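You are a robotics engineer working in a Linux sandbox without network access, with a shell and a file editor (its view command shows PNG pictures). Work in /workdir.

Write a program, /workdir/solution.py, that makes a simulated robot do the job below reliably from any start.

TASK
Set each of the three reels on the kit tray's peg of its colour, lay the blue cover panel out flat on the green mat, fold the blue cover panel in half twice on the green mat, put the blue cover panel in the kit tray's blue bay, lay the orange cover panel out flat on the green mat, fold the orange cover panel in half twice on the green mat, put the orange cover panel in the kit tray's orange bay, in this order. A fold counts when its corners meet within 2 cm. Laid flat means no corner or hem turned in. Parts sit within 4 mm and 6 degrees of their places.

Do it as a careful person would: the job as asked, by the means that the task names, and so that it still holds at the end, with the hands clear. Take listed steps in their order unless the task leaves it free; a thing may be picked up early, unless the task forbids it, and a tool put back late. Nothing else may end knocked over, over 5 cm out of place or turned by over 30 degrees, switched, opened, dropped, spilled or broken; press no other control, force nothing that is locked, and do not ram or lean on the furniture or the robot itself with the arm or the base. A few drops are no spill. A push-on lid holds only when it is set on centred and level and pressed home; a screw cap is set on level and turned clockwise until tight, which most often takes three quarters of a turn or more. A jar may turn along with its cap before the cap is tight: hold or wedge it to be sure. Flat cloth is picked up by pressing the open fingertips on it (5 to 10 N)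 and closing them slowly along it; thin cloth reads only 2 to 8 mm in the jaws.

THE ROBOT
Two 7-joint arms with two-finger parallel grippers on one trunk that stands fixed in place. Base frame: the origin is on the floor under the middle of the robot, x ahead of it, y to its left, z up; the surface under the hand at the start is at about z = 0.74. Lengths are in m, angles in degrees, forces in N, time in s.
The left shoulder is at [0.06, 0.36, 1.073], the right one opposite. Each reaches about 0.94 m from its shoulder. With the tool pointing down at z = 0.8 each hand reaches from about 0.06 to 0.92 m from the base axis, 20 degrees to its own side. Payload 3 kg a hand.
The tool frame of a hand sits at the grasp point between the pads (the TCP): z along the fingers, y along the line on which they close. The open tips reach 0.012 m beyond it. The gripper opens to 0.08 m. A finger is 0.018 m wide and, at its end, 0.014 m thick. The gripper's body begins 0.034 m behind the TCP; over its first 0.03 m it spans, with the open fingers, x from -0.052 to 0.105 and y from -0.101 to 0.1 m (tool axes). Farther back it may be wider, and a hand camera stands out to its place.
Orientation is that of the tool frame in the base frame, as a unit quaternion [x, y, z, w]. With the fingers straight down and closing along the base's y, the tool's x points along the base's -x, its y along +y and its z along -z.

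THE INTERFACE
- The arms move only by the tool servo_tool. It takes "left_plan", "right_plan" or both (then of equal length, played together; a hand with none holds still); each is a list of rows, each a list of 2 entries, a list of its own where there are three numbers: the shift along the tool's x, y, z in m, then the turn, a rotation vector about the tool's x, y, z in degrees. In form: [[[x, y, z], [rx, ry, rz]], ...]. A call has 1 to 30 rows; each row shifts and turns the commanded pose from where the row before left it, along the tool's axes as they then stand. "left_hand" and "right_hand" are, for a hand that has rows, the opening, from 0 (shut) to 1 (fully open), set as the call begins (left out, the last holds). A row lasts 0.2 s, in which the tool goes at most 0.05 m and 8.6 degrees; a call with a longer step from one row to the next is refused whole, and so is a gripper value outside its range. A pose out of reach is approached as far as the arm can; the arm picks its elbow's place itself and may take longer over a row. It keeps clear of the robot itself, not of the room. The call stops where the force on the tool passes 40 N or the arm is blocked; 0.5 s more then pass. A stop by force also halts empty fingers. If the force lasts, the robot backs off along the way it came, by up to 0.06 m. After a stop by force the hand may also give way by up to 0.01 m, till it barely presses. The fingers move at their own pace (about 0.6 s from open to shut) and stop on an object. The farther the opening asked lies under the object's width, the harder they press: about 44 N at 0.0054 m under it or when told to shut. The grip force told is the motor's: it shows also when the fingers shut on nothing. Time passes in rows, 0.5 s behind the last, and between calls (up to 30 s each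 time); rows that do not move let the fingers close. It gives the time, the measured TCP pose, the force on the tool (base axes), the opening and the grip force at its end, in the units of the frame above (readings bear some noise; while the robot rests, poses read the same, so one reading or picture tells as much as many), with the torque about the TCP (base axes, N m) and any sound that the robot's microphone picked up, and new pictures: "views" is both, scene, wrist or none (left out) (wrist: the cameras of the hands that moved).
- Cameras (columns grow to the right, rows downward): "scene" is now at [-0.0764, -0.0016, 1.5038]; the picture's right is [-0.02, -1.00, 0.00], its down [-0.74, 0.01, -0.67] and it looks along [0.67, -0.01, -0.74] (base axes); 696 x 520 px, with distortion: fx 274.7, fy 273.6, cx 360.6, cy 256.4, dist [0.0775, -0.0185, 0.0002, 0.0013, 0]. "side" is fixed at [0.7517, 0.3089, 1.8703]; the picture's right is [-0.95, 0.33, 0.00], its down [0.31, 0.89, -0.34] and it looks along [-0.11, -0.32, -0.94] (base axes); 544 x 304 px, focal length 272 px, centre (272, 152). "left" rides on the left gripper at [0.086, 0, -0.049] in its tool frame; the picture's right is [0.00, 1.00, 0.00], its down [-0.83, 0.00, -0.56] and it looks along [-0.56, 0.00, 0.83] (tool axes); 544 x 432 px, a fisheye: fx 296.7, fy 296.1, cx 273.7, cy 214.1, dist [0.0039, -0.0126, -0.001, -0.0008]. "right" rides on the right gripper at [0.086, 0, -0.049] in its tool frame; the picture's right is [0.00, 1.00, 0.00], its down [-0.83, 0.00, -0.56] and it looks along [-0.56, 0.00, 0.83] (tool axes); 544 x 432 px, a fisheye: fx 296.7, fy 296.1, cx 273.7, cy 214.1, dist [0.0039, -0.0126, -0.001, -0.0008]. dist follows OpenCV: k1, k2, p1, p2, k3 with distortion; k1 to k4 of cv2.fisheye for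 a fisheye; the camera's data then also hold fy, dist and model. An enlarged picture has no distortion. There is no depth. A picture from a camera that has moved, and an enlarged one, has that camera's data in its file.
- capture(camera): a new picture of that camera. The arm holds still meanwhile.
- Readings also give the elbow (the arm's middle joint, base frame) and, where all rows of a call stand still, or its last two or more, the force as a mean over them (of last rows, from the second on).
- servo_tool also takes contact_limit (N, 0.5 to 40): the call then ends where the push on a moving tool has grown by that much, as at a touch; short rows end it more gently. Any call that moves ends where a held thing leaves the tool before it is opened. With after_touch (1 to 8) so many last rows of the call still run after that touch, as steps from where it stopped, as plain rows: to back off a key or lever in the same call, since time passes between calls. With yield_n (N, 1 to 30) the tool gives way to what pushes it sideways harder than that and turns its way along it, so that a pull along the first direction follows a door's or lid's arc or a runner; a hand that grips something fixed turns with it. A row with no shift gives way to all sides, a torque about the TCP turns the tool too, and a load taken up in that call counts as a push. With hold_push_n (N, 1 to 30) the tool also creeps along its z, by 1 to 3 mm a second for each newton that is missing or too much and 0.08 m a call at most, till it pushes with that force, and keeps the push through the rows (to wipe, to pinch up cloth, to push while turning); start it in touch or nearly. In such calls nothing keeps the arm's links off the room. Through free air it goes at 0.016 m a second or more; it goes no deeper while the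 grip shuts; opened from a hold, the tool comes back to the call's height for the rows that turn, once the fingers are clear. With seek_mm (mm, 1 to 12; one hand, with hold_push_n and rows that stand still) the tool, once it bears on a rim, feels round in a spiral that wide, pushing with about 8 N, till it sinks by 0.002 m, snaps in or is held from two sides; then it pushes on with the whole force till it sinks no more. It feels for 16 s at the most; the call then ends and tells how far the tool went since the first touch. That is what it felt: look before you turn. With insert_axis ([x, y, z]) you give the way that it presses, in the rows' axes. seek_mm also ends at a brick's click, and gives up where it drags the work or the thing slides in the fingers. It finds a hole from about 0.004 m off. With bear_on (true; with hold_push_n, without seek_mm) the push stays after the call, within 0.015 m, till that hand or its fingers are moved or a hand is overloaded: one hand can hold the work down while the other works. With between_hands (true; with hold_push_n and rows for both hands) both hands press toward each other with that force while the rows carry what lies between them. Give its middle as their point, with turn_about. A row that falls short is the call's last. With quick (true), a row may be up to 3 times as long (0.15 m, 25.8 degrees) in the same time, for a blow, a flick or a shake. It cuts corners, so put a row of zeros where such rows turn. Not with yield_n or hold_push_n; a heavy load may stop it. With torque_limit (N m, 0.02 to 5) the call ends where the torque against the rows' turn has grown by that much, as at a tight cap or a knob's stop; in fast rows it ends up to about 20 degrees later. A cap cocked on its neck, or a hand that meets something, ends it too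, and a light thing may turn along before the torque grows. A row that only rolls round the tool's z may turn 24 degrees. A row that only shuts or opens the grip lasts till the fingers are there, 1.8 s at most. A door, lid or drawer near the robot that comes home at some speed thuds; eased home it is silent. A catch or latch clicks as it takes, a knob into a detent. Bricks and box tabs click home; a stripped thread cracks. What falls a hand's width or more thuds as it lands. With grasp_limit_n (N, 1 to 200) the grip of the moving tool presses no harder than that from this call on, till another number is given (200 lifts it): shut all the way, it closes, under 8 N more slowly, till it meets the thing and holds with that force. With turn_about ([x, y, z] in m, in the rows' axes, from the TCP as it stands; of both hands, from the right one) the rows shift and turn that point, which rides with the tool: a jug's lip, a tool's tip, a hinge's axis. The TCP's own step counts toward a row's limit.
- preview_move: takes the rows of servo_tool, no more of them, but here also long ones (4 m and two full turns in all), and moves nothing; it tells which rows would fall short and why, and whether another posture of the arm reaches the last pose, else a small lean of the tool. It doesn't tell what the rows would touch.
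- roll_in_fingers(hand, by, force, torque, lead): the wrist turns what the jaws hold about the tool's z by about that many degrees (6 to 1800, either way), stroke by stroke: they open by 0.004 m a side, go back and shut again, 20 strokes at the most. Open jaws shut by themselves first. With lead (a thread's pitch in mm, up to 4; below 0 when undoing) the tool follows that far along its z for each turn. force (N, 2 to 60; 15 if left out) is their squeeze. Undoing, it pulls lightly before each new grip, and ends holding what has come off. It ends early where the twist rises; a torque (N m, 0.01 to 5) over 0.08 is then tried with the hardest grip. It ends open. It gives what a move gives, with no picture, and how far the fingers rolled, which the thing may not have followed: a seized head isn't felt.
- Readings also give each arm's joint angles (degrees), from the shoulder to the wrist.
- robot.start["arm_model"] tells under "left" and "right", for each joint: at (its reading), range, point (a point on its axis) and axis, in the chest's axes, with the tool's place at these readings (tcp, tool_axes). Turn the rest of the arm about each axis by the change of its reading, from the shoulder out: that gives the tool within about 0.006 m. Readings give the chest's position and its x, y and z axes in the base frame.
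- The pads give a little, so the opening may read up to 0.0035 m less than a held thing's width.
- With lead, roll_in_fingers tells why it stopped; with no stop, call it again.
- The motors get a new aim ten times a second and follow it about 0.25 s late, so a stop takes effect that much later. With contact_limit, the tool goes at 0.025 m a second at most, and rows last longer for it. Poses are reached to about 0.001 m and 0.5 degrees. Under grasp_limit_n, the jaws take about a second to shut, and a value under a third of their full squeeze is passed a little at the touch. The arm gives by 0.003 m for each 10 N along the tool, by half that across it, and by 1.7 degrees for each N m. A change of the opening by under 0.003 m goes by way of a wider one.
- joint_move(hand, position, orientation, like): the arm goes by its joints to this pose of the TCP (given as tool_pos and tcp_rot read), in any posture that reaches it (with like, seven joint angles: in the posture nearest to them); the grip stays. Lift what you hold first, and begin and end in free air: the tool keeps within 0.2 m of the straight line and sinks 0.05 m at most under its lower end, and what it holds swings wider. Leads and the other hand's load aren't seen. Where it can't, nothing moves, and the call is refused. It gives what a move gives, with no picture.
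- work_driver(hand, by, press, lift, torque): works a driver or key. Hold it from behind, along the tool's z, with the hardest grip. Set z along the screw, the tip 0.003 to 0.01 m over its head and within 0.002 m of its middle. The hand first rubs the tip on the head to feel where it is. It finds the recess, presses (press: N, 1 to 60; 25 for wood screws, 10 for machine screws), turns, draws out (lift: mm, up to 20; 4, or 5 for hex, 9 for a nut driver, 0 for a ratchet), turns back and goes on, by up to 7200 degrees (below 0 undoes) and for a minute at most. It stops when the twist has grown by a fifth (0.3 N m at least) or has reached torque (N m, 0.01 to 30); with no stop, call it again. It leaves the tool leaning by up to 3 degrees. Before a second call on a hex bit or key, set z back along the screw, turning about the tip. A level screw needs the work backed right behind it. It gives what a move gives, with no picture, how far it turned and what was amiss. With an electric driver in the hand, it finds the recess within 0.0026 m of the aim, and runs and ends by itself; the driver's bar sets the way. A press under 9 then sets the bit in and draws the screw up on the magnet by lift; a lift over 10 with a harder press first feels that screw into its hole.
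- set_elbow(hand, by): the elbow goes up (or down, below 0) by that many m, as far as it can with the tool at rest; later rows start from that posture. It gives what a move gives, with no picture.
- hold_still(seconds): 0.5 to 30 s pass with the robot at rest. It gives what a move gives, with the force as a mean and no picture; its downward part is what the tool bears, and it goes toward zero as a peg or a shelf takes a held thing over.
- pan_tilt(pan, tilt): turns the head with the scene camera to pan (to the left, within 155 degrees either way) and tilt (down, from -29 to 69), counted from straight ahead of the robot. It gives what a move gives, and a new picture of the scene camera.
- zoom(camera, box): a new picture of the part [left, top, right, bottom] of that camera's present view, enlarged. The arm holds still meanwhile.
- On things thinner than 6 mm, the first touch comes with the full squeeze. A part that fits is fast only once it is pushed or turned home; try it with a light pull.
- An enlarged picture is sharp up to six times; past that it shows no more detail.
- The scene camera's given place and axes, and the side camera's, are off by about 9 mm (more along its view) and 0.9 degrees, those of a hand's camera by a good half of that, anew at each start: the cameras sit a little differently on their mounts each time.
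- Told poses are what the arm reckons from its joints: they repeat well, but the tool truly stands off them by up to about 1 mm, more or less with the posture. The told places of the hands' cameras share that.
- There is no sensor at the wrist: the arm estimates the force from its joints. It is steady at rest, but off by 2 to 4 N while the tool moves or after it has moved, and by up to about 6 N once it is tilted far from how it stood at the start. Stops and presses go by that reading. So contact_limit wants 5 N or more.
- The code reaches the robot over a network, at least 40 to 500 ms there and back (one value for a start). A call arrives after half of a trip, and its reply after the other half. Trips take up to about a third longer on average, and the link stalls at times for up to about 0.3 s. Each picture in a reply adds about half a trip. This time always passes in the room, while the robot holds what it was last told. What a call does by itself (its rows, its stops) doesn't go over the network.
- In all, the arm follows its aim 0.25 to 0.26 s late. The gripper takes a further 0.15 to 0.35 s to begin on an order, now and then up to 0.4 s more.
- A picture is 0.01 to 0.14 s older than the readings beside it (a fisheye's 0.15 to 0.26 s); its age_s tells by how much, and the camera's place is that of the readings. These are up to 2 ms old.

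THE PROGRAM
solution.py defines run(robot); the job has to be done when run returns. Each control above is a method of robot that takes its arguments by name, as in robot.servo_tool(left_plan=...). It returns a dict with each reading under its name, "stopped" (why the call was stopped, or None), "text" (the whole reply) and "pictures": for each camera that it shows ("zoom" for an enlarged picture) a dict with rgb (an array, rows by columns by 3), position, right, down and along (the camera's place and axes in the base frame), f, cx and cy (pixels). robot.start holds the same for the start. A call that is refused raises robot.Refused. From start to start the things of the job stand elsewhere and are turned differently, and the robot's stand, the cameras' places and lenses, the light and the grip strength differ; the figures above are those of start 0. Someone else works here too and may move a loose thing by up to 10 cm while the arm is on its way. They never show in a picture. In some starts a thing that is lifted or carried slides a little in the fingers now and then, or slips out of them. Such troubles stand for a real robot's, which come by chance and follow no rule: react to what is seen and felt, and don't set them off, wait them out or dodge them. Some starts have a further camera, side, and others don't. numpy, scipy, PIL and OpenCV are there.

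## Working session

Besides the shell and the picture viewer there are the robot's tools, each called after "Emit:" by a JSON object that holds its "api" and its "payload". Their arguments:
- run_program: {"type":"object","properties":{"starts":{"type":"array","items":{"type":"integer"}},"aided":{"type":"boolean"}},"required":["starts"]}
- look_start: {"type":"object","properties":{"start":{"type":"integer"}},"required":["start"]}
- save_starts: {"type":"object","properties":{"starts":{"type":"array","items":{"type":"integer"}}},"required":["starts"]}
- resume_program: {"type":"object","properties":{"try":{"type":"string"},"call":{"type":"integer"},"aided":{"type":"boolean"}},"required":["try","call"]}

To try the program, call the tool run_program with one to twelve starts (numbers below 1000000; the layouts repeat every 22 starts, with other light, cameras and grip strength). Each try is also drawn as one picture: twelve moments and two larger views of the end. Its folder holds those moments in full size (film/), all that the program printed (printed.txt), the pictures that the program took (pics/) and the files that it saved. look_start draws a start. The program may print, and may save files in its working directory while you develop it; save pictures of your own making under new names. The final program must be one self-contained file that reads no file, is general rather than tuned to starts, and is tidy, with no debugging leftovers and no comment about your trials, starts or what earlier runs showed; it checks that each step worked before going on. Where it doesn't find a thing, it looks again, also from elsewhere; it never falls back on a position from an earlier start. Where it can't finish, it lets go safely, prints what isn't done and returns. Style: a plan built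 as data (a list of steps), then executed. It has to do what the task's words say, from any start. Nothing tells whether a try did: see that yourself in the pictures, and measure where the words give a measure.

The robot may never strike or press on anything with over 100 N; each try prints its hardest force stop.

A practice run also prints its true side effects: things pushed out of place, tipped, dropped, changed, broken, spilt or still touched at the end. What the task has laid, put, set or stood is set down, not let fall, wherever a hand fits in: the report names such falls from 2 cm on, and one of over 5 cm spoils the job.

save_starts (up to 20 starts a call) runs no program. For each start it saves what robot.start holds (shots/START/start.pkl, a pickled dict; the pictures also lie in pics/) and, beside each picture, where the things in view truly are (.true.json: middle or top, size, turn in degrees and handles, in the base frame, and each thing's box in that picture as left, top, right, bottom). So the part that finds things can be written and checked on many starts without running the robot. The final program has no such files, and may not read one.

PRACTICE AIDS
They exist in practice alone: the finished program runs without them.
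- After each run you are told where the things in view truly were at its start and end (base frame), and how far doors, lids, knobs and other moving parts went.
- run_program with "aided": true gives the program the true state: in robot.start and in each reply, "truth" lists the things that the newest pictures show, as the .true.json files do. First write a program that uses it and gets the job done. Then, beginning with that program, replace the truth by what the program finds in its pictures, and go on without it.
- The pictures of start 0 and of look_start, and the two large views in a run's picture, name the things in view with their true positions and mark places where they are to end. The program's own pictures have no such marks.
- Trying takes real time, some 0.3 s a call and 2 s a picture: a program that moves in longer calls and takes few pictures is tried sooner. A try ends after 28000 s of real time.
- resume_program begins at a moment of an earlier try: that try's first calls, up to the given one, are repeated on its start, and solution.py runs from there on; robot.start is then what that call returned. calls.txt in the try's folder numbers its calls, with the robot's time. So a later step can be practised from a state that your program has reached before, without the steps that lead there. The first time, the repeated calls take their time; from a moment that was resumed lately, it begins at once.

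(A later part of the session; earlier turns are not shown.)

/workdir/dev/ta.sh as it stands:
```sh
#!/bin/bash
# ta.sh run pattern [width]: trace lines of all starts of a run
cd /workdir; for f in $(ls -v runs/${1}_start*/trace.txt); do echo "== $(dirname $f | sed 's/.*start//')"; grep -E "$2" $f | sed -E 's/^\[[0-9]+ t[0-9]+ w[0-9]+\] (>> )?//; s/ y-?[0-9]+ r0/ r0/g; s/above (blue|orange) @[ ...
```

Emit:
{"api": "run_program", "payload": {"starts": [0,1,2,4,5,6,10,12,13,16,19,21], "aided": true}}

```text
start 0: the program ran to its end; ended at 326 s after 171 calls; force stops 0; side effects: none; picture: runs/074_start0/film.png
truly, at the start (base frame, m): kit tray middle [0.657, -0.388, 0.775], turned 120.0 degrees; orange thread reel middle [0.601, -0.057, 0.767], turned 143.0 degrees; blue thread reel middle [0.888, -0.082, 0.765], turned -56.0 degrees; elastic reel middle [0.875, 0.017, 0.757], turned 139.0 degrees; blue cover panel middle [0.517, 0.331, 0.74], its own corners [[0.384, 0.517, 0.737], [0.377, 0.177, 0.711], [0.642, 0.15, 0.742], [0.664, 0.491, 0.741]], 100% lying open; green mat top [0.59, 0.015, 0.742], turned -90.0 degrees; kit tray's blue bay top [0.757, -0.331, 0.744], turned 120.0 degrees; orange cover panel middle [0.797, 0.333, 0.741], its own corners [[0.959, 0.171, 0.74], [0.925, 0.51, 0.74], [0.644, 0.49, 0.743], [0.678, 0.152, 0.742]], 100% lying open; kit tray's orange bay top [0.557, -0.446, 0.744], turned 120.0 degrees
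truly, at the end (base frame, m): kit tray middle [0.691, -0.366, 0.775], turned -74.0 degrees; orange thread reel middle [0.713, -0.441, 0.791], turned -50.0 degrees; blue thread reel middle [0.669, -0.291, 0.791], turned 118.0 degrees; elastic reel middle [0.69, -0.366, 0.783], turned -53.0 degrees; blue cover panel middle [0.527, -0.033, 0.743], its own corners [[0.378, 0.051, 0.736], [0.385, 0.046, 0.736], [0.666, 0.049, 0.742], [0.66, 0.049, 0.744]], 53% lying open; green mat top [0.59, 0.015, 0.742], turned -90.0 degrees; kit tray's blue bay top [0.58, -0.398, 0.744], turned -74.0 degrees; orange cover panel middle [0.874, 0.326, 0.74], its own corners [[1.005, 0.138, 0.74], [1.03, 0.478, 0.74], [0.751, 0.506, 0.741], [0.726, 0.168, 0.742]], 100% lying open; kit tray's orange bay top [0.802, -0.333, 0.744], turned -74.0 degrees
fold the blue panel in half again: the left hand fell short of [ 4.68e-01  8.00e-02  8.61e-01 -9.00e+01 -1.30e+01 -1.00e+01]

start 1: the program ran to its end; ended at 208 s after 125 calls; force stops 0; side effects: none; picture: runs/074_start1/film.png
truly, at the start (base frame, m): kit tray middle [0.573, -0.367, 0.777], turned -100.0 degrees; orange thread reel middle [0.483, 0.008, 0.767], turned 112.0 degrees; blue thread reel middle [0.779, -0.116, 0.765], turned -84.0 degrees; elastic reel middle [0.687, -0.154, 0.757], turned 28.0 degrees; blue cover panel middle [0.36, 0.196, 0.739], its own corners [[0.226, 0.366, 0.705], [0.232, 0.026, 0.718], [0.503, 0.03, 0.742], [0.488, 0.371, 0.742]], 100% lying open; green mat top [0.44, -0.135, 0.742], turned -90.0 degrees; kit tray's blue bay top [0.459, -0.348, 0.746], turned -100.0 degrees; orange cover panel middle [0.593, 0.208, 0.741], its own corners [[0.777, 0.072, 0.74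], [0.693, 0.402, 0.74], [0.418, 0.341, 0.743], [0.502, 0.011, 0.742]], 100% lying open; kit tray's orange bay top [0.687, -0.386, 0.745], turned -100.0 degrees
truly, at the end (base frame, m): kit tray middle [0.58, -0.495, 0.775], turned -98.0 degrees; orange thread reel middle [0.57, -0.572, 0.791], turned 107.0 degrees; blue thread reel middle [0.592, -0.418, 0.791], turned -82.0 degrees; elastic reel middle [0.581, -0.495, 0.783], turned 62.0 degrees; blue cover panel middle [0.376, -0.048, 0.743], its own corners [[0.227, 0.036, 0.735], [0.234, 0.03, 0.735], [0.515, 0.034, 0.742], [0.509, 0.033, 0.748]], 53% lying open; green mat top [0.44, -0.135, 0.742], turned -90.0 degrees; kit tray's blue bay top [0.466, -0.479, 0.744], turned -98.0 degrees; orange cover panel middle [0.727, 0.176, 0.74], its own corners [[0.86, -0.011, 0.74], [0.884, 0.33, 0.74], [0.603, 0.356, 0.741], [0.58, 0.017, 0.742]], 100% lying open; kit tray's orange bay top [0.694, -0.511, 0.744], turned -98.0 degrees
fold the blue panel in half again: the left hand fell short of [ 3.18e-01  6.50e-02  8.61e-01 -9.00e+01 -1.30e+01 -1.00e+01]

start 2: the program ran to its end; ended at 246 s after 154 calls; force stops 1, the hardest at 57 N; side effects: none; picture: runs/074_start2/film.png
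truly, at the start (base frame, m): kit tray middle [0.556, -0.322, 0.775], turned 68.0 degrees; orange thread reel middle [0.707, -0.012, 0.765], turned -157.0 degrees; blue thread reel middle [0.518, 0.053, 0.767], turned -137.0 degrees; elastic reel middle [0.524, -0.054, 0.759], turned 80.0 degrees; blue cover panel middle [0.36, 0.404, 0.739], its own corners [[0.219, 0.562, 0.695], [0.236, 0.224, 0.735], [0.516, 0.25, 0.744], [0.473, 0.589, 0.741]], 100% lying open; green mat top [0.44, 0.065, 0.742], turned -90.0 degrees; kit tray's blue bay top [0.663, -0.365, 0.744], turned 68.0 degrees; orange cover panel middle [0.611, 0.384, 0.741], its own corners [[0.788, 0.239, 0.74], [0.721, 0.573, 0.74], [0.443, 0.525, 0.742], [0.511, 0.191, 0.742]], 100% lying open; kit tray's orange bay top [0.449, -0.279, 0.744], turned 68.0 degrees
truly, at the end (base frame, m): kit tray middle [0.563, -0.355, 0.775], turned -82.0 degrees; orange thread reel middle [0.574, -0.433, 0.791], turned 48.0 degrees; blue thread reel middle [0.551, -0.278, 0.791], turned 69.0 degrees; elastic reel middle [0.563, -0.356, 0.783], turned -65.0 degrees; blue cover panel middle [0.426, 0.075, 0.744], its own corners [[0.268, 0.24, 0.742], [0.31, -0.097, 0.742], [0.556, -0.091, 0.742], [0.55, 0.248, 0.744]], 97% lying open; green mat top [0.44, 0.065, 0.742], turned -90.0 degrees; kit tray's blue bay top [0.448, -0.371, 0.744], turned -82.0 degrees; orange cover panel middle [0.727, 0.375, 0.74], its own corners [[0.86, 0.188, 0.74], [0.884, 0.528, 0.74], [0.604, 0.556, 0.741], [0.579, 0.216, 0.742]], 100% lying open; kit tray's orange bay top [0.677, -0.339, 0.744], turned -82.0 degrees
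lay the blue panel out flat on the mat: the blue panel does not lie open
lay the blue panel out flat on the mat: the blue panel does not lie open
lay the blue panel out flat on the mat: the blue panel does not lie open

start 4: the program ran to its end; ended at 291 s after 173 calls; force stops 1, the hardest at 40 N; side effects: none; picture: runs/074_start4/film.png
truly, at the start (base frame, m): kit tray middle [0.611, -0.382, 0.775], turned 113.0 degrees; orange thread reel middle [0.543, -0.133, 0.767], turned -99.0 degrees; blue thread reel middle [0.846, 0.064, 0.765], turned -121.0 degrees; elastic reel middle [0.831, -0.036, 0.757], turned 49.0 degrees; blue cover panel middle [0.405, 0.334, 0.739], its own corners [[0.269, 0.498, 0.696], [0.283, 0.159, 0.721], [0.555, 0.174, 0.742], [0.525, 0.514, 0.742]], 99% lying open; green mat top [0.49, 0.015, 0.742], turned -90.0 degrees; kit tray's blue bay top [0.717, -0.337, 0.744], turned 113.0 degrees; orange cover panel middle [0.693, 0.365, 0.741], its own corners [[0.784, 0.154, 0.74], [0.878, 0.482, 0.74], [0.609, 0.567, 0.741], [0.516, 0.24, 0.741]], 100% lying open; kit tray's orange bay top [0.504, -0.427, 0.744], turned 113.0 degrees
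truly, at the end (base frame, m): kit tray middle [0.57, -0.347, 0.775], turned -91.0 degrees; orange thread reel middle [0.569, -0.425, 0.791], turned 56.0 degrees; blue thread reel middle [0.57, -0.269, 0.791], turned 37.0 degrees; elastic reel middle [0.569, -0.346, 0.783], turned -154.0 degrees; blue cover panel middle [0.427, -0.03, 0.744], its own corners [[0.276, 0.046, 0.735], [0.281, 0.04, 0.734], [0.562, 0.056, 0.742], [0.557, 0.052, 0.744]], 51% lying open; green mat top [0.49, 0.015, 0.742], turned -90.0 degrees; kit tray's blue bay top [0.454, -0.346, 0.744], turned -91.0 degrees; orange cover panel middle [0.795, 0.31, 0.74], its own corners [[0.907, 0.109, 0.74], [0.967, 0.446, 0.74], [0.691, 0.502, 0.741], [0.631, 0.167, 0.742]], 100% lying open; kit tray's orange bay top [0.685, -0.349, 0.744], turned -91.0 degrees
set reel 3 of 3 on its peg: the jaws missed the blue reel
fold the blue panel in half again: the left hand fell short of [ 3.67e-01  7.80e-02  8.61e-01 -9.00e+01 -1.30e+01 -1.00e+01]

start 5: the program ran to its end; ended at 264 s after 162 calls; force stops 0; side effects: none; picture: runs/074_start5/film.png
truly, at the start (base frame, m): kit tray middle [0.591, -0.384, 0.775], turned 96.0 degrees; orange thread reel middle [0.84, -0.034, 0.765], turned -39.0 degrees; blue thread reel middle [0.811, -0.141, 0.765], turned -64.0 degrees; elastic reel middle [0.573, -0.107, 0.759], turned 40.0 degrees; blue cover panel middle [0.472, 0.314, 0.74], its own corners [[0.322, 0.482, 0.723], [0.337, 0.142, 0.737], [0.618, 0.15, 0.744], [0.598, 0.491, 0.741]], 100% lying open; green mat top [0.54, -0.035, 0.742], turned -90.0 degrees; kit tray's blue bay top [0.706, -0.372, 0.744], turned 96.0 degrees; orange cover panel middle [0.741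, 0.312, 0.741], its own corners [[0.843, 0.107, 0.74], [0.92, 0.439, 0.74], [0.647, 0.51, 0.741], [0.57, 0.178, 0.741]], 100% lying open; kit tray's orange bay top [0.476, -0.396, 0.744], turned 96.0 degrees
truly, at the end (base frame, m): kit tray middle [0.542, -0.367, 0.775], turned -90.0 degrees; orange thread reel middle [0.542, -0.444, 0.791], turned 134.0 degrees; blue thread reel middle [0.542, -0.288, 0.791], turned 111.0 degrees; elastic reel middle [0.542, -0.366, 0.783], turned -152.0 degrees; blue cover panel middle [0.476, -0.032, 0.743], its own corners [[0.328, 0.052, 0.736], [0.335, 0.047, 0.736], [0.615, 0.048, 0.742], [0.61, 0.049, 0.743]], 52% lying open; green mat top [0.54, -0.035, 0.742], turned -90.0 degrees; kit tray's blue bay top [0.426, -0.367, 0.744], turned -90.0 degrees; orange cover panel middle [0.843, 0.259, 0.74], its own corners [[0.955, 0.059, 0.74], [1.015, 0.395, 0.74], [0.74, 0.452, 0.741], [0.68, 0.117, 0.742]], 100% lying open; kit tray's orange bay top [0.657, -0.367, 0.744], turned -90.0 degrees
set reel 2 of 3 on its peg: the jaws missed the blue reel
fold the blue panel in half again: the left hand fell short of [ 4.18e-01  8.20e-02  8.61e-01 -9.00e+01 -1.30e+01 -1.00e+01]

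start 6: the program ran to its end; ended at 156 s after 104 calls; force stops 0; side effects: none; picture: runs/074_start6/film.png
truly, at the start (base frame, m): kit tray middle [0.602, -0.413, 0.775], turned -95.0 degrees; orange thread reel middle [0.634, -0.15, 0.765], turned 151.0 degrees; blue thread reel middle [0.659, -0.08, 0.765], turned -173.0 degrees; elastic reel middle [0.727, 0.016, 0.757], turned 134.0 degrees; blue cover panel middle [0.361, 0.309, 0.739], its own corners [[0.219, 0.458, 0.688], [0.246, 0.123, 0.738], [0.524, 0.163, 0.74], [0.465, 0.499, 0.741]], 100% lying open; green mat top [0.44, -0.035, 0.742], turned -90.0 degrees; kit tray's blue bay top [0.487, -0.403, 0.744], turned -95.0 degrees; orange cover panel middle [0.625, 0.292, 0.741], its own corners [[0.743, 0.096, 0.74], [0.793, 0.433, 0.74], [0.515, 0.482, 0.741], [0.466, 0.145, 0.742]], 100% lying open; kit tray's orange bay top [0.717, -0.423, 0.744], turned -95.0 degrees
truly, at the end (base frame, m): kit tray middle [0.6, -0.414, 0.775], turned -95.0 degrees; orange thread reel middle [0.594, -0.492, 0.791], turned 159.0 degrees; blue thread reel middle [0.606, -0.336, 0.791], turned -172.0 degrees; elastic reel middle [0.6, -0.415, 0.783], turned 131.0 degrees; blue cover panel middle [0.433, -0.038, 0.743], its own corners [[0.279, 0.131, 0.742], [0.296, -0.205, 0.742], [0.555, -0.155, 0.75], [0.561, 0.137, 0.744]], 100% lying open; green mat top [0.44, -0.035, 0.742], turned -90.0 degrees; kit tray's blue bay top [0.485, -0.404, 0.744], turned -95.0 degrees; orange cover panel middle [0.738, 0.265, 0.74], its own corners [[0.856, 0.069, 0.74], [0.905, 0.407, 0.74], [0.627, 0.455, 0.741], [0.579, 0.118, 0.742]], 100% lying open; kit tray's orange bay top [0.715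, -0.424, 0.744], turned -95.0 degrees
lay the blue panel out flat on the mat: the blue panel does not lie open
lay the blue panel out flat on the mat: the blue panel does not lie open
lay the blue panel out flat on the mat: the blue panel does not lie open

start 10: the program ran to its end; ended at 307 s after 172 calls; force stops 0; side effects: none; picture: runs/074_start10/film.png
truly, at the start (base frame, m): kit tray middle [0.695, -0.374, 0.776], turned 92.0 degrees; orange thread reel middle [0.848, -0.078, 0.765], turned 99.0 degrees; blue thread reel middle [0.784, -0.01, 0.765], turned 16.0 degrees; elastic reel middle [0.612, -0.151, 0.759], turned 82.0 degrees; blue cover panel middle [0.507, 0.22, 0.739], its own corners [[0.377, 0.388, 0.7], [0.382, 0.048, 0.718], [0.653, 0.057, 0.742], [0.631, 0.397, 0.742]], 99% lying open; green mat top [0.59, -0.085, 0.742], turned -90.0 degrees; kit tray's blue bay top [0.81, -0.371, 0.745], turned 92.0 degrees; orange cover panel middle [0.757, 0.22, 0.741], its own corners [[0.924, 0.063, 0.74], [0.88, 0.401, 0.74], [0.599, 0.373, 0.743], [0.643, 0.035, 0.742]], 100% lying open; kit tray's orange bay top [0.579, -0.377, 0.745], turned 92.0 degrees
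truly, at the end (base frame, m): kit tray middle [0.72, -0.492, 0.775], turned -114.0 degrees; orange thread reel middle [0.689, -0.564, 0.791], turned -90.0 degrees; blue thread reel middle [0.752, -0.421, 0.791], turned 173.0 degrees; elastic reel middle [0.72, -0.493, 0.783], turned -128.0 degrees; blue cover panel middle [0.526, -0.032, 0.743], its own corners [[0.377, 0.052, 0.735], [0.385, 0.047, 0.736], [0.666, 0.049, 0.742], [0.658, 0.05, 0.745]], 53% lying open; green mat top [0.59, -0.085, 0.742], turned -90.0 degrees; kit tray's blue bay top [0.615, -0.445, 0.744], turned -114.0 degrees; orange cover panel middle [0.871, 0.202, 0.745], its own corners [[1.024, 0.048, 0.74], [0.959, 0.384, 0.74], [0.738, 0.314, 0.741], [0.745, 0.057, 0.743]], 81% lying open; kit tray's orange bay top [0.826, -0.538, 0.744], turned -114.0 degrees
fold the blue panel in half again: the left hand fell short of [ 4.66e-01  8.20e-02  8.61e-01 -9.00e+01 -1.30e+01 -1.00e+01]

start 12: the program ran to its end; ended at 191 s after 114 calls; force stops 0; side effects: none; picture: runs/074_start12/film.png
truly, at the start (base frame, m): kit tray middle [0.639, -0.469, 0.775], turned -97.0 degrees; orange thread reel middle [0.749, -0.094, 0.765], turned 39.0 degrees; blue thread reel middle [0.598, -0.12, 0.767], turned 58.0 degrees; elastic reel middle [0.492, -0.195, 0.759], turned -102.0 degrees; blue cover panel middle [0.434, 0.261, 0.741], its own corners [[0.291, 0.44, 0.74], [0.288, 0.098, 0.738], [0.569, 0.088, 0.743], [0.572, 0.429, 0.74]], 100% lying open; green mat top [0.49, -0.085, 0.742], turned -90.0 degrees; kit tray's blue bay top [0.524, -0.455, 0.744], turned -97.0 degrees; orange cover panel middle [0.663, 0.282, 0.741], its own corners [[0.784, 0.087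, 0.74], [0.828, 0.425, 0.74], [0.55, 0.47, 0.741], [0.506, 0.132, 0.741]], 100% lying open; kit tray's orange bay top [0.753, -0.483, 0.744], turned -97.0 degrees
truly, at the end (base frame, m): kit tray middle [0.639, -0.469, 0.775], turned -97.0 degrees; orange thread reel middle [0.629, -0.547, 0.791], turned 41.0 degrees; blue thread reel middle [0.649, -0.391, 0.791], turned 57.0 degrees; elastic reel middle [0.639, -0.469, 0.783], turned -100.0 degrees; blue cover panel middle [0.426, -0.032, 0.743], its own corners [[0.277, 0.053, 0.737], [0.285, 0.048, 0.736], [0.566, 0.049, 0.742], [0.559, 0.05, 0.745]], 53% lying open; green mat top [0.49, -0.085, 0.742], turned -90.0 degrees; kit tray's blue bay top [0.524, -0.455, 0.744], turned -97.0 degrees; orange cover panel middle [0.787, 0.217, 0.741], its own corners [[0.909, 0.022, 0.74], [0.951, 0.361, 0.74], [0.672, 0.403, 0.741], [0.636, 0.088, 0.742]], 100% lying open; kit tray's orange bay top [0.753, -0.483, 0.744], turned -97.0 degrees
fold the blue panel in half again: the left hand fell short of [ 3.67e-01  8.30e-02  8.61e-01 -9.00e+01 -1.30e+01 -1.00e+01]

start 13: the program ran to its end; ended at 247 s after 143 calls; force stops 2, the hardest at 40 N; side effects: none; picture: runs/074_start13/film.png
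truly, at the start (base frame, m): kit tray middle [0.541, -0.359, 0.775], turned -80.0 degrees; orange thread reel middle [0.708, 0.066, 0.765], turned 81.0 degrees; blue thread reel middle [0.58, -0.104, 0.767], turned 163.0 degrees; elastic reel middle [0.497, -0.058, 0.759], turned 34.0 degrees; blue cover panel middle [0.406, 0.372, 0.739], its own corners [[0.278, 0.549, 0.709], [0.282, 0.209, 0.705], [0.541, 0.199, 0.744], [0.542, 0.541, 0.741]], 100% lying open; green mat top [0.49, 0.015, 0.742], turned -90.0 degrees; kit tray's blue bay top [0.428, -0.379, 0.744], turned -80.0 degrees; orange cover panel middle [0.696, 0.285, 0.741], its own corners [[0.87, 0.136, 0.74], [0.81, 0.472, 0.74], [0.531, 0.43, 0.743], [0.592, 0.096, 0.742]], 100% lying open; kit tray's orange bay top [0.655, -0.339, 0.744], turned -80.0 degrees
truly, at the end (base frame, m): kit tray middle [0.541, -0.358, 0.775], turned -80.0 degrees; orange thread reel middle [0.555, -0.435, 0.791], turned 87.0 degrees; blue thread reel middle [0.527, -0.282, 0.791], turned 162.0 degrees; elastic reel middle [0.541, -0.359, 0.783], turned 145.0 degrees; blue cover panel middle [0.427, -0.033, 0.743], its own corners [[0.279, 0.052, 0.736], [0.284, 0.045, 0.736], [0.565, 0.049, 0.742], [0.56, 0.049, 0.744]], 53% lying open; green mat top [0.49, 0.015, 0.742], turned -90.0 degrees; kit tray's blue bay top [0.427, -0.378, 0.744], turned -80.0 degrees; orange cover panel middle [0.775, 0.323, 0.74], its own corners [[0.908, 0.136, 0.74], [0.931, 0.477, 0.74], [0.65, 0.503, 0.741], [0.629, 0.165, 0.742]], 100% lying open; kit tray's orange bay top [0.655, -0.338, 0.744], turned -80.0 degrees
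set reel 1 of 3 on its peg: a move was stopped in row 7 (right hand): the held thing left the tool; the commanded pose is now the measured one
fold the blue panel in half again: the left hand fell short of [ 3.67e-01  8.30e-02  8.61e-01 -9.00e+01 -1.30e+01 -1.00e+01]

start 16: the program ran to its end; ended at 203 s after 116 calls; force stops 0; side effects: none; picture: runs/074_start16/film.png
truly, at the start (base frame, m): kit tray middle [0.586, -0.357, 0.775], turned -98.0 degrees; orange thread reel middle [0.76, -0.068, 0.765], turned 114.0 degrees; blue thread reel middle [0.618, -0.146, 0.767], turned -35.0 degrees; elastic reel middle [0.561, 0.019, 0.759], turned -138.0 degrees; blue cover panel middle [0.42, 0.382, 0.74], its own corners [[0.272, 0.552, 0.722], [0.284, 0.211, 0.736], [0.565, 0.217, 0.74], [0.548, 0.558, 0.741]], 100% lying open; green mat top [0.49, 0.015, 0.742], turned -90.0 degrees; kit tray's blue bay top [0.472, -0.34, 0.744], turned -98.0 degrees; orange cover panel middle [0.637, 0.272, 0.741], its own corners [[0.771, 0.086, 0.74], [0.792, 0.427, 0.74], [0.511, 0.452, 0.742], [0.491, 0.112, 0.742]], 100% lying open; kit tray's orange bay top [0.7, -0.374, 0.744], turned -98.0 degrees
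truly, at the end (base frame, m): kit tray middle [0.586, -0.357, 0.775], turned -98.0 degrees; orange thread reel middle [0.575, -0.435, 0.791], turned 113.0 degrees; blue thread reel middle [0.694, -0.207, 0.758], turned -116.0 degrees; elastic reel middle [0.585, -0.357, 0.783], turned -143.0 degrees; blue cover panel middle [0.471, -0.02, 0.744], its own corners [[0.322, 0.142, 0.742], [0.39, -0.123, 0.75], [0.556, -0.036, 0.742], [0.603, 0.139, 0.743]], 83% lying open; green mat top [0.49, 0.015, 0.742], turned -90.0 degrees; kit tray's blue bay top [0.472, -0.34, 0.744], turned -98.0 degrees; orange cover panel middle [0.778, 0.325, 0.74], its own corners [[0.909, 0.137, 0.74], [0.935, 0.478, 0.74], [0.654, 0.506, 0.741], [0.629, 0.166, 0.742]], 100% lying open; kit tray's orange bay top [0.7, -0.374, 0.744], turned -98.0 degrees
set reel 1 of 3 on its peg: a move was stopped in row 7 (right hand): the held thing left the tool; the commanded pose is now the measured one
set reel 3 of 3 on its peg: no reel is to be seen on the table
set reel 3 of 3 on its peg: no reel is to be seen on the table
lay the blue panel out flat on the mat: the blue panel does not lie open
lay the blue panel out flat on the mat: the blue panel does not lie open
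lay the blue panel out flat on the mat: the blue panel does not lie open

start 19: the program ran to its end; ended at 248 s after 150 calls; force stops 0; side effects: none; picture: runs/074_start19/film.png
truly, at the start (base frame, m): kit tray middle [0.617, -0.355, 0.776], turned 16.0 degrees; orange thread reel middle [0.778, -0.089, 0.765], turned 7.0 degrees; blue thread reel middle [0.846, -0.058, 0.765], turned 23.0 degrees; elastic reel middle [0.588, -0.005, 0.759], turned 12.0 degrees; blue cover panel middle [0.473, 0.31, 0.74], its own corners [[0.321, 0.467, 0.709], [0.349, 0.13, 0.738], [0.629, 0.156, 0.743], [0.587, 0.495, 0.74]], 100% lying open; green mat top [0.54, -0.035, 0.742], turned -90.0 degrees; kit tray's blue bay top [0.648, -0.466, 0.745], turned 16.0 degrees; orange cover panel middle [0.703, 0.349, 0.741], its own corners [[0.872, 0.194, 0.74], [0.823, 0.532, 0.74], [0.543, 0.499, 0.742], [0.592, 0.162, 0.743]], 100% lying open; kit tray's orange bay top [0.586, -0.244, 0.746], turned 16.0 degrees
truly, at the end (base frame, m): kit tray middle [0.543, -0.366, 0.775], turned -90.0 degrees; orange thread reel middle [0.543, -0.445, 0.791], turned -104.0 degrees; blue thread reel middle [0.543, -0.289, 0.791], turned -88.0 degrees; elastic reel middle [0.543, -0.367, 0.783], turned -105.0 degrees; blue cover panel middle [0.54, -0.032, 0.744], its own corners [[0.392, 0.124, 0.742], [0.396, -0.181, 0.742], [0.676, -0.188, 0.742], [0.675, 0.121, 0.743]], 93% lying open; green mat top [0.54, -0.035, 0.742], turned -90.0 degrees; kit tray's blue bay top [0.428, -0.366, 0.744], turned -90.0 degrees; orange cover panel middle [0.821, 0.276, 0.74], its own corners [[0.967, 0.099, 0.74], [0.964, 0.441, 0.74], [0.682, 0.445, 0.741],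 [0.686, 0.107, 0.742]], 100% lying open; kit tray's orange bay top [0.659, -0.366, 0.744], turned -90.0 degrees
set reel 1 of 3 on its peg: the jaws missed the black reel
fold the blue panel in half: the fingers did not get hold of the cloth
fold the blue panel in half: the blue panel does not lie open

start 21: the program ran to its end; ended at 235 s after 128 calls; force stops 0; side effects: none; picture: runs/074_start21/film.png
truly, at the start (base frame, m): kit tray middle [0.654, -0.374, 0.775], turned -97.0 degrees; orange thread reel middle [0.479, -0.041, 0.767], turned -141.0 degrees; blue thread reel middle [0.444, -0.156, 0.767], turned -84.0 degrees; elastic reel middle [0.747, -0.009, 0.757], turned 157.0 degrees; blue cover panel middle [0.412, 0.35, 0.739], its own corners [[0.269, 0.497, 0.688], [0.299, 0.162, 0.738], [0.577, 0.206, 0.743], [0.514, 0.541, 0.741]], 100% lying open; green mat top [0.49, 0.015, 0.742], turned -90.0 degrees; kit tray's blue bay top [0.539, -0.359, 0.744], turned -97.0 degrees; orange cover panel middle [0.685, 0.273, 0.741], its own corners [[0.757, 0.055, 0.74], [0.88, 0.374, 0.74], [0.62, 0.482, 0.741], [0.497, 0.165, 0.742]], 100% lying open; kit tray's orange bay top [0.768, -0.388, 0.744], turned -97.0 degrees
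truly, at the end (base frame, m): kit tray middle [0.654, -0.374, 0.775], turned -97.0 degrees; orange thread reel middle [0.645, -0.451, 0.791], turned -140.0 degrees; blue thread reel middle [0.663, -0.296, 0.791], turned -89.0 degrees; elastic reel middle [0.654, -0.374, 0.783], turned 154.0 degrees; blue cover panel middle [0.424, -0.031, 0.743], its own corners [[0.277, 0.053, 0.735], [0.282, 0.047, 0.735], [0.557, 0.048, 0.742], [0.558, 0.048, 0.746]], 51% lying open; green mat top [0.49, 0.015, 0.742], turned -90.0 degrees; kit tray's blue bay top [0.539, -0.359, 0.744], turned -97.0 degrees; orange cover panel middle [0.795, 0.307, 0.74], its own corners [[0.907, 0.107, 0.74], [0.967, 0.443, 0.74], [0.69, 0.499, 0.741], [0.631, 0.166, 0.742]], 100% lying open; kit tray's orange bay top [0.768, -0.388, 0.744], turned -97.0 degrees
fold the blue panel in half again: the left hand fell short of [ 3.68e-01  8.30e-02  8.61e-01 -9.00e+01 -1.30e+01 -1.00e+01]
```

```bash
cd /workdir; ls runs | tail -3; dev/ta.sh 074 'VARIANT|overhangs|fold1|fold2|scooped|hang|laid|stowed|TROUBLE|False|END' 130
```

```text
074_start4
074_start5
074_start6
== 0
VARIANT blue {'limit': 200, 'depth': 0.038, 'clamp': 0.005}
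fold1 near -7,5 far -6,0 ang 0.6 top13
take_hem TROUBLE the left hand fell short of [ 4.68e-01  8.00e-02  8.61e-01 -9.00e+01 -1.30e+01 -1.00e+01] 
fold_again TROUBLE the left hand fell short of [ 4.68e-01  8.00e-02  8.61e-01 -9.00e+01 -1.30e+01 -1.00e+01] 
== fold the blue panel in half again False elbow-wall 0.41 elbowz 1.30
END H near -7,5 far -6,0 ang 0.6 top13 | F open 1.0 414,124,-2 439,464,-2 160,492,-1 135,154,0 top2
== 1
VARIANT blue {'limit': 6, 'depth': 0.038, 'clamp': 0.005}
fold1 near -7,6 far -6,-1 ang 0.8 top13
take_hem TROUBLE the left hand fell short of [ 3.18e-01  6.50e-02  8.61e-01 -9.00e+01 -1.30e+01 -1.00e+01] 
fold_again TROUBLE the left hand fell short of [ 3.18e-01  6.50e-02  8.61e-01 -9.00e+01 -1.30e+01 -1.00e+01] 
== fold the blue panel in half again False elbow-wall 0.52 elbowz 1.36
END H near -7,6 far -6,-1 ang 0.8 top13 | F open 1.0 419,124,-2 443,465,-2 162,491,-1 139,152,0 top3
== 2
VARIANT blue {'limit': 200, 'depth': 0.03, 'clamp': 0.01}
== lay the blue panel out flat on the mat False elbow-wall 0.15 elbowz 1.22
END F open 0.97 -172,177,0 -130,-160,0 116,-154,0 110,185,2 top23 | F open 1.0 420,125,-2 444,465,-2 164,493,-1 139,153,0 top3
== 4
take_reel TROUBLE the jaws missed the blue reel r:229,-19,40 r0.75 F3 w0.0
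mount_reel TROUBLE the jaws missed the blue reel r:229,-19,40 r0.75 F3 w0.0
VARIANT blue {'limit': 6, 'depth': 0.046, 'clamp': 0.01}
fold1 near -5,6 far -5,-4 ang 3.3 top21
take_hem TROUBLE the left hand fell short of [ 3.67e-01  7.80e-02  8.61e-01 -9.00e+01 -1.30e+01 -1.00e+01] 
fold_again TROUBLE the left hand fell short of [ 3.67e-01  7.80e-02  8.61e-01 -9.00e+01 -1.30e+01 -1.00e+01] 
== fold the blue panel in half again False elbow-wall 0.39 elbowz 1.34
END H near -5,6 far -5,-4 ang 3.3 top21 | F open 1.0 418,94,-2 478,431,-2 202,487,-1 142,152,0 top3
== 5
take_reel TROUBLE the jaws missed the blue reel r:270,-105,37 r0.78 F-1 w0.0
VARIANT blue {'limit': 200, 'depth': 0.038, 'clamp': 0.005}
fold1 near -7,5 far -5,1 ang 0.2 top13
take_hem TROUBLE the left hand fell short of [ 4.18e-01  8.20e-02  8.61e-01 -9.00e+01 -1.30e+01 -1.00e+01] 
fold_again TROUBLE the left hand fell short of [ 4.18e-01  8.20e-02  8.61e-01 -9.00e+01 -1.30e+01 -1.00e+01] 
== fold the blue panel in half again False elbow-wall 0.45 elbowz 1.33
END H near -7,5 far -5,1 ang 0.2 top13 | F open 1.0 414,94,-2 474,430,-2 199,487,-1 139,152,0 top3
== 6
VARIANT blue {'limit': 6, 'depth': 0.038, 'clamp': 0.005}
== lay the blue panel out flat on the mat False elbow-wall 0.29 elbowz 1.13
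END F open 1.0 -160,165,0 -143,-171,0 116,-121,8 122,171,2 top18 | F open 1.0 417,103,-2 466,441,-2 188,489,-1 140,152,0 top3
== 10
VARIANT blue {'limit': 200, 'depth': 0.03, 'clamp': 0.01}
fold1 near -8,5 far -8,1 ang 0.4 top12
take_hem TROUBLE the left hand fell short of [ 4.66e-01  8.20e-02  8.61e-01 -9.00e+01 -1.30e+01 -1.00e+01] 
fold_again TROUBLE the left hand fell short of [ 4.66e-01  8.20e-02  8.61e-01 -9.00e+01 -1.30e+01 -1.00e+01] 
== fold the blue panel in half again False elbow-wall 0.51 elbowz 1.31
END H near -8,5 far -8,1 ang 0.4 top12 | F open 0.81 435,134,-2 370,470,-2 149,400,-1 156,143,1 top38
== 12
VARIANT blue {'limit': 6, 'depth': 0.046, 'clamp': 0.01}
fold1 near -8,5 far -7,1 ang 0.2 top13
take_hem TROUBLE the left hand fell short of [ 3.67e-01  8.30e-02  8.61e-01 -9.00e+01 -1.30e+01 -1.00e+01] 
fold_again TROUBLE the left hand fell short of [ 3.67e-01  8.30e-02  8.61e-01 -9.00e+01 -1.30e+01 -1.00e+01] 
== fold the blue panel in half again False elbow-wall 0.49 elbowz 1.35
END H near -8,5 far -7,1 ang 0.2 top13 | F open 1.0 419,108,-2 461,447,-2 182,489,-1 146,174,0 top13
== 13
mount_reel TROUBLE a move was stopped in row 7 (right hand): the held thing left the tool; the commanded pose is now the measured 
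VARIANT blue {'limit': 200, 'depth': 0.038, 'clamp': 0.005}
fold1 near -5,7 far -5,0 ang 0.8 top13
take_hem TROUBLE the left hand fell short of [ 3.67e-01  8.30e-02  8.61e-01 -9.00e+01 -1.30e+01 -1.00e+01] l:-109,129,155 r0.39 F-
fold_again TROUBLE the left hand fell short of [ 3.67e-01  8.30e-02  8.61e-01 -9.00e+01 -1.30e+01 -1.00e+01] l:-109,129,155 r0.39 
== fold the blue panel in half again False elbow-wall 0.38 elbowz 1.34
END H near -5,7 far -5,0 ang 0.8 top13 | F open 1.0 418,120,-2 441,461,-2 160,487,-1 139,149,0 top2
== 16
mount_reel TROUBLE a move was stopped in row 7 (right hand): the held thing left the tool; the commanded pose is now the measured 
== set reel 3 of 3 on its peg False elbow-wall 0.25 elbowz 1.40
VARIANT blue {'limit': 6, 'depth': 0.038, 'clamp': 0.005}
== lay the blue panel out flat on the mat False elbow-wall 0.24 elbowz 1.12
END F open 0.83 -168,127,0 -100,-138,8 66,-51,0 113,124,1 top24 | F open 1.0 419,122,-2 445,463,-2 164,491,-1 139,151,0 top2
== 19
take_reel TROUBLE the jaws missed the black reel r:46,30,29 r0.63 F-0 w0.0
mount_reel TROUBLE the jaws missed the black reel r:46,30,29 r0.63 F-0 w0.0
VARIANT blue {'limit': 200, 'depth': 0.03, 'clamp': 0.01}
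pinch TROUBLE the fingers did not get hold of the cloth l:-117,20,15 r0.52 F8 w0.0 r:130,4,14 r0.69 F7 w1.8
fold_once TROUBLE the fingers did not get hold of the cloth l:-117,20,15 r0.52 F8 w0.0 r:130,4,14 r0.69 F7 w1.8
fold_once TROUBLE the blue panel does not lie open 
== fold the blue panel in half False elbow-wall 0.30 elbowz 1.19
END F open 0.93 -148,161,0 -144,-144,0 136,-151,0 135,158,1 top22 | F open 1.0 427,136,-2 424,478,-2 142,482,-1 146,144,0 top3
== 21
VARIANT blue {'limit': 6, 'depth': 0.046, 'clamp': 0.01}
fold1 near -5,6 far 1,-0 ang 0.2 top14
take_hem TROUBLE the left hand fell short of [ 3.68e-01  8.30e-02  8.61e-01 -9.00e+01 -1.30e+01 -1.00e+01] l:-110,128,156 r0.39 F-
fold_again TROUBLE the left hand fell short of [ 3.68e-01  8.30e-02  8.61e-01 -9.00e+01 -1.30e+01 -1.00e+01] l:-110,128,156 r0.39 
== fold the blue panel in half again False elbow-wall 0.39 elbowz 1.34
END H near -5,6 far 1,-0 ang 0.2 top14 | F open 1.0 416,92,-2 476,428,-2 199,484,-1 140,151,0 top3
```

```bash
cd /workdir && for n in 0 13; do tail -14 runs/074_start$n/trace.txt | cut -c1-620; echo; done; grep -n "travel" dev/src_v4/g_cloth.py; grep -n -B1 -A12 "^def take_hem" dev/src_v4/g_cloth.py
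```

```text
[161 t308 w507] jm r [7, -16, 0, 121, 0, 74, -64] [0.0531, -0.3621, 1.4001] err -0,0,0
[163 t312 w511] jm r [44, 30, 1, 94, -18, 75, -37] [0.2229, -0.1981, 1.3049] err -0,-0,0
[164 t312 w512] above blue @-63,-51 yaw 0.1 size 294,177 area 0.501 | H near -7,5 far -6,0 ang 0.6 top13
[164 t312 w512] >> fold1 near -7,5 far -6,0 ang 0.6 top13
[164 t312 w512] == fold the blue panel in half True elbow-wall 0.24 elbowz 1.11
[165 t314 w514] REFUSED joint_move left joint_move was refused: it found no way there; nothing moved
[166 t319 w517] SHORT _move2 oached as far as the arm can: row 11 (row 11: the arm would meet the other arm; short by 0.022 m and 2.0 degrees) right_tool_pos: [0.5316, 0.037, 0.9412] right_tcp_rot: [-0.69, 0.691, -0.152, -0.153] 
[166 t319 w517] MOVE the left hand fell short of [ 4.68e-01  8.00e-02  8.61e-01 -9.00e+01 -1.30e+01 -1.00e+01]  time_s: 318.8 left_tool_pos: [0.4687, 0.1739, 0.9163] left_tcp_rot: [0.644, 0.756, -0.005, 0.115] left_ft_force: [2.8, 0.1, 1.5] left_moment: [0.05, 0.56, -0.04] left_gripper_width: 0.0796 left_grasp_force: 0.0 left_joint angles: [49.6, -4.6, -25.5, 154.9, 7.6, 16.9, -63.9] left_elbow: [0.1191, 0.3459, 1.3942] left hand out of reach, approached as far as the arm can: row 11 (row 11: the arm would meet the other arm;  [([49.6, -4.6, -25.5, 154.9, 7.6, 16.9, -63.9], [0.1191, 0.3459, 1.3942])]
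[166 t319 w517] take_hem TROUBLE the left hand fell short of [ 4.68e-01  8.00e-02  8.61e-01 -9.00e+01 -1.30e+01 -1.00e+01] 
[166 t319 w517] fold_again TROUBLE the left hand fell short of [ 4.68e-01  8.00e-02  8.61e-01 -9.00e+01 -1.30e+01 -1.00e+01] 
[166 t319 w517] == fold the blue panel in half again False elbow-wall 0.41 elbowz 1.30
[166 t319 w518] REFUSED joint_move left joint_move was refused: it found no way there; nothing moved
[168 t325 w522] jm r [7, -16, 0, 121, 0, 74, -63] [0.053, -0.361, 1.4001] err -1,-0,0
[169 t325 w523] END H near -7,5 far -6,0 ang 0.6 top13 | F open 1.0 414,124,-2 439,464,-2 160,492,-1 135,154,0 top2

[134 t232 w411] jm r [6, -16, 0, 121, 0, 75, -64] [0.053, -0.36, 1.4] err -0,0,0
[136 t235 w414] jm r [51, 19, 1, 111, -16, 71, -30] [0.1732, -0.2181, 1.3448] err 1,0,1
[137 t235 w415] above blue @-63,-51 yaw 0.1 size 296,177 area 0.504 | H near -5,7 far -5,0 ang 0.8 top13
[137 t235 w415] >> fold1 near -5,7 far -5,0 ang 0.8 top13
[137 t235 w415] == fold the blue panel in half True elbow-wall 0.24 elbowz 1.21
[138 t237 w416] REFUSED joint_move left joint_move was refused: it found no way there; nothing moved
[139 t241 w419] SHORT _move2 oached as far as the arm can: row 12 (row 12: the arm would meet the other arm; short by 0.029 m and 2.0 degrees) right_tool_pos: [0.4308, 0.0365, 0.9408] right_tcp_rot: [-0.69, 0.691, -0.152, -0.153]
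[139 t241 w419] MOVE the left hand fell short of [ 3.67e-01  8.30e-02  8.61e-01 -9.00e+01 -1.30e+01 -1.00e+01] l:-109,129,155 y-83 r0.39 F-1 w79.9 time_s: 240.8 left_tool_pos: [0.3815, 0.1451, 0.8974] left_tcp_rot: [0.66, 0.741, -0.009, 0.122] left_ft_force: [1.3, 1.0, -0.6] left_moment: [-0.19, 0.12, -0.13] left_gripper_width: 0.0799 left_grasp_force: 0.2 left_joint angles: [36.4, -10.1, -0.9, 166.8, 14.0, 9.8, -61.3] left_elbow: [0.0811, 0.346, 1.3989] left hand out of reach, approached as far as the arm can: row 12 (row 12: the arm would meet the other arm;  [([36.4, -10.1, -0.9, 166.8, 14.0, 9.8, -61.3], [0.0
[139 t241 w419] take_hem TROUBLE the left hand fell short of [ 3.67e-01  8.30e-02  8.61e-01 -9.00e+01 -1.30e+01 -1.00e+01] l:-109,129,155 y-83 r0.39 F-1 w79.9
[139 t241 w419] fold_again TROUBLE the left hand fell short of [ 3.67e-01  8.30e-02  8.61e-01 -9.00e+01 -1.30e+01 -1.00e+01] l:-109,129,155 y-83 r0.39 F-1 w79.9
[139 t241 w419] == fold the blue panel in half again False elbow-wall 0.38 elbowz 1.34
[140 t244 w422] jm l [-25, -17, -1, 125, 0, 72, -71] [0.0489, 0.3568, 1.3991] err 0,-0,-0
[141 t246 w424] jm r [7, -16, 0, 121, 0, 75, -64] [0.053, -0.3609, 1.4002] err 1,0,0
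[142 t246 w426] END H near -5,7 far -5,0 ang 0.8 top13 | F open 1.0 418,120,-2 441,461,-2 160,487,-1 139,149,0 top2

159:    arms.travel(hands(middle, 0.87, line), jaws=TUNE['jaws'])
178:    arms.travel({hand: raised(q, 0.11, -0.05 * (len(holds) - 1) * towards(q[3])) for hand, q in touches.items()}, jaws=jaws)
207:    arms.travel({hand: raised(hold.pose(0.03, 0.12), 0, (0, 0.05 * SIDE[hand])) for hand, hold in holds.items()}, jaws=0.08)
197-
198:def take_hem(bench, holds, overhangs):
199-    """One finger of each hand goes under the hem that hangs over the table's edge and lifts it into the jaws."""
200-    arms, lean, deep = bench.arms, TUNE['lean'], TUNE['deep']
201-    ways = {}
202-    for hand, hold in holds.items():
203-        touch = min(-0.004, (deep - 0.003) * math.tan(math.radians(lean)) - overhangs[hand])
204-        spots = [(touch - 0.016, 0.03), (touch - 0.016, -deep), (touch, -deep), (min(-0.004, touch + 0.005), -0.010),
205-                 (-0.003, -0.002), (0.002, 0.005), (0.005, 0.010)]
206-        ways[hand] = [hold.pose(*spot, lean, 0.08) for spot in spots]
207-    arms.travel({hand: raised(hold.pose(0.03, 0.12), 0, (0, 0.05 * SIDE[hand])) for hand, hold in holds.items()}, jaws=0.08)
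208-    arms.move({hand: way[:2] for hand, way in ways.items()}, step=0.025, rest=1)
209-    arms.move({hand: way[2:] for hand, way in ways.items()}, step=0.005, rest=1)
210-    shut_on(bench, holds, (0.005, 0.010, lean), 0.08)
```

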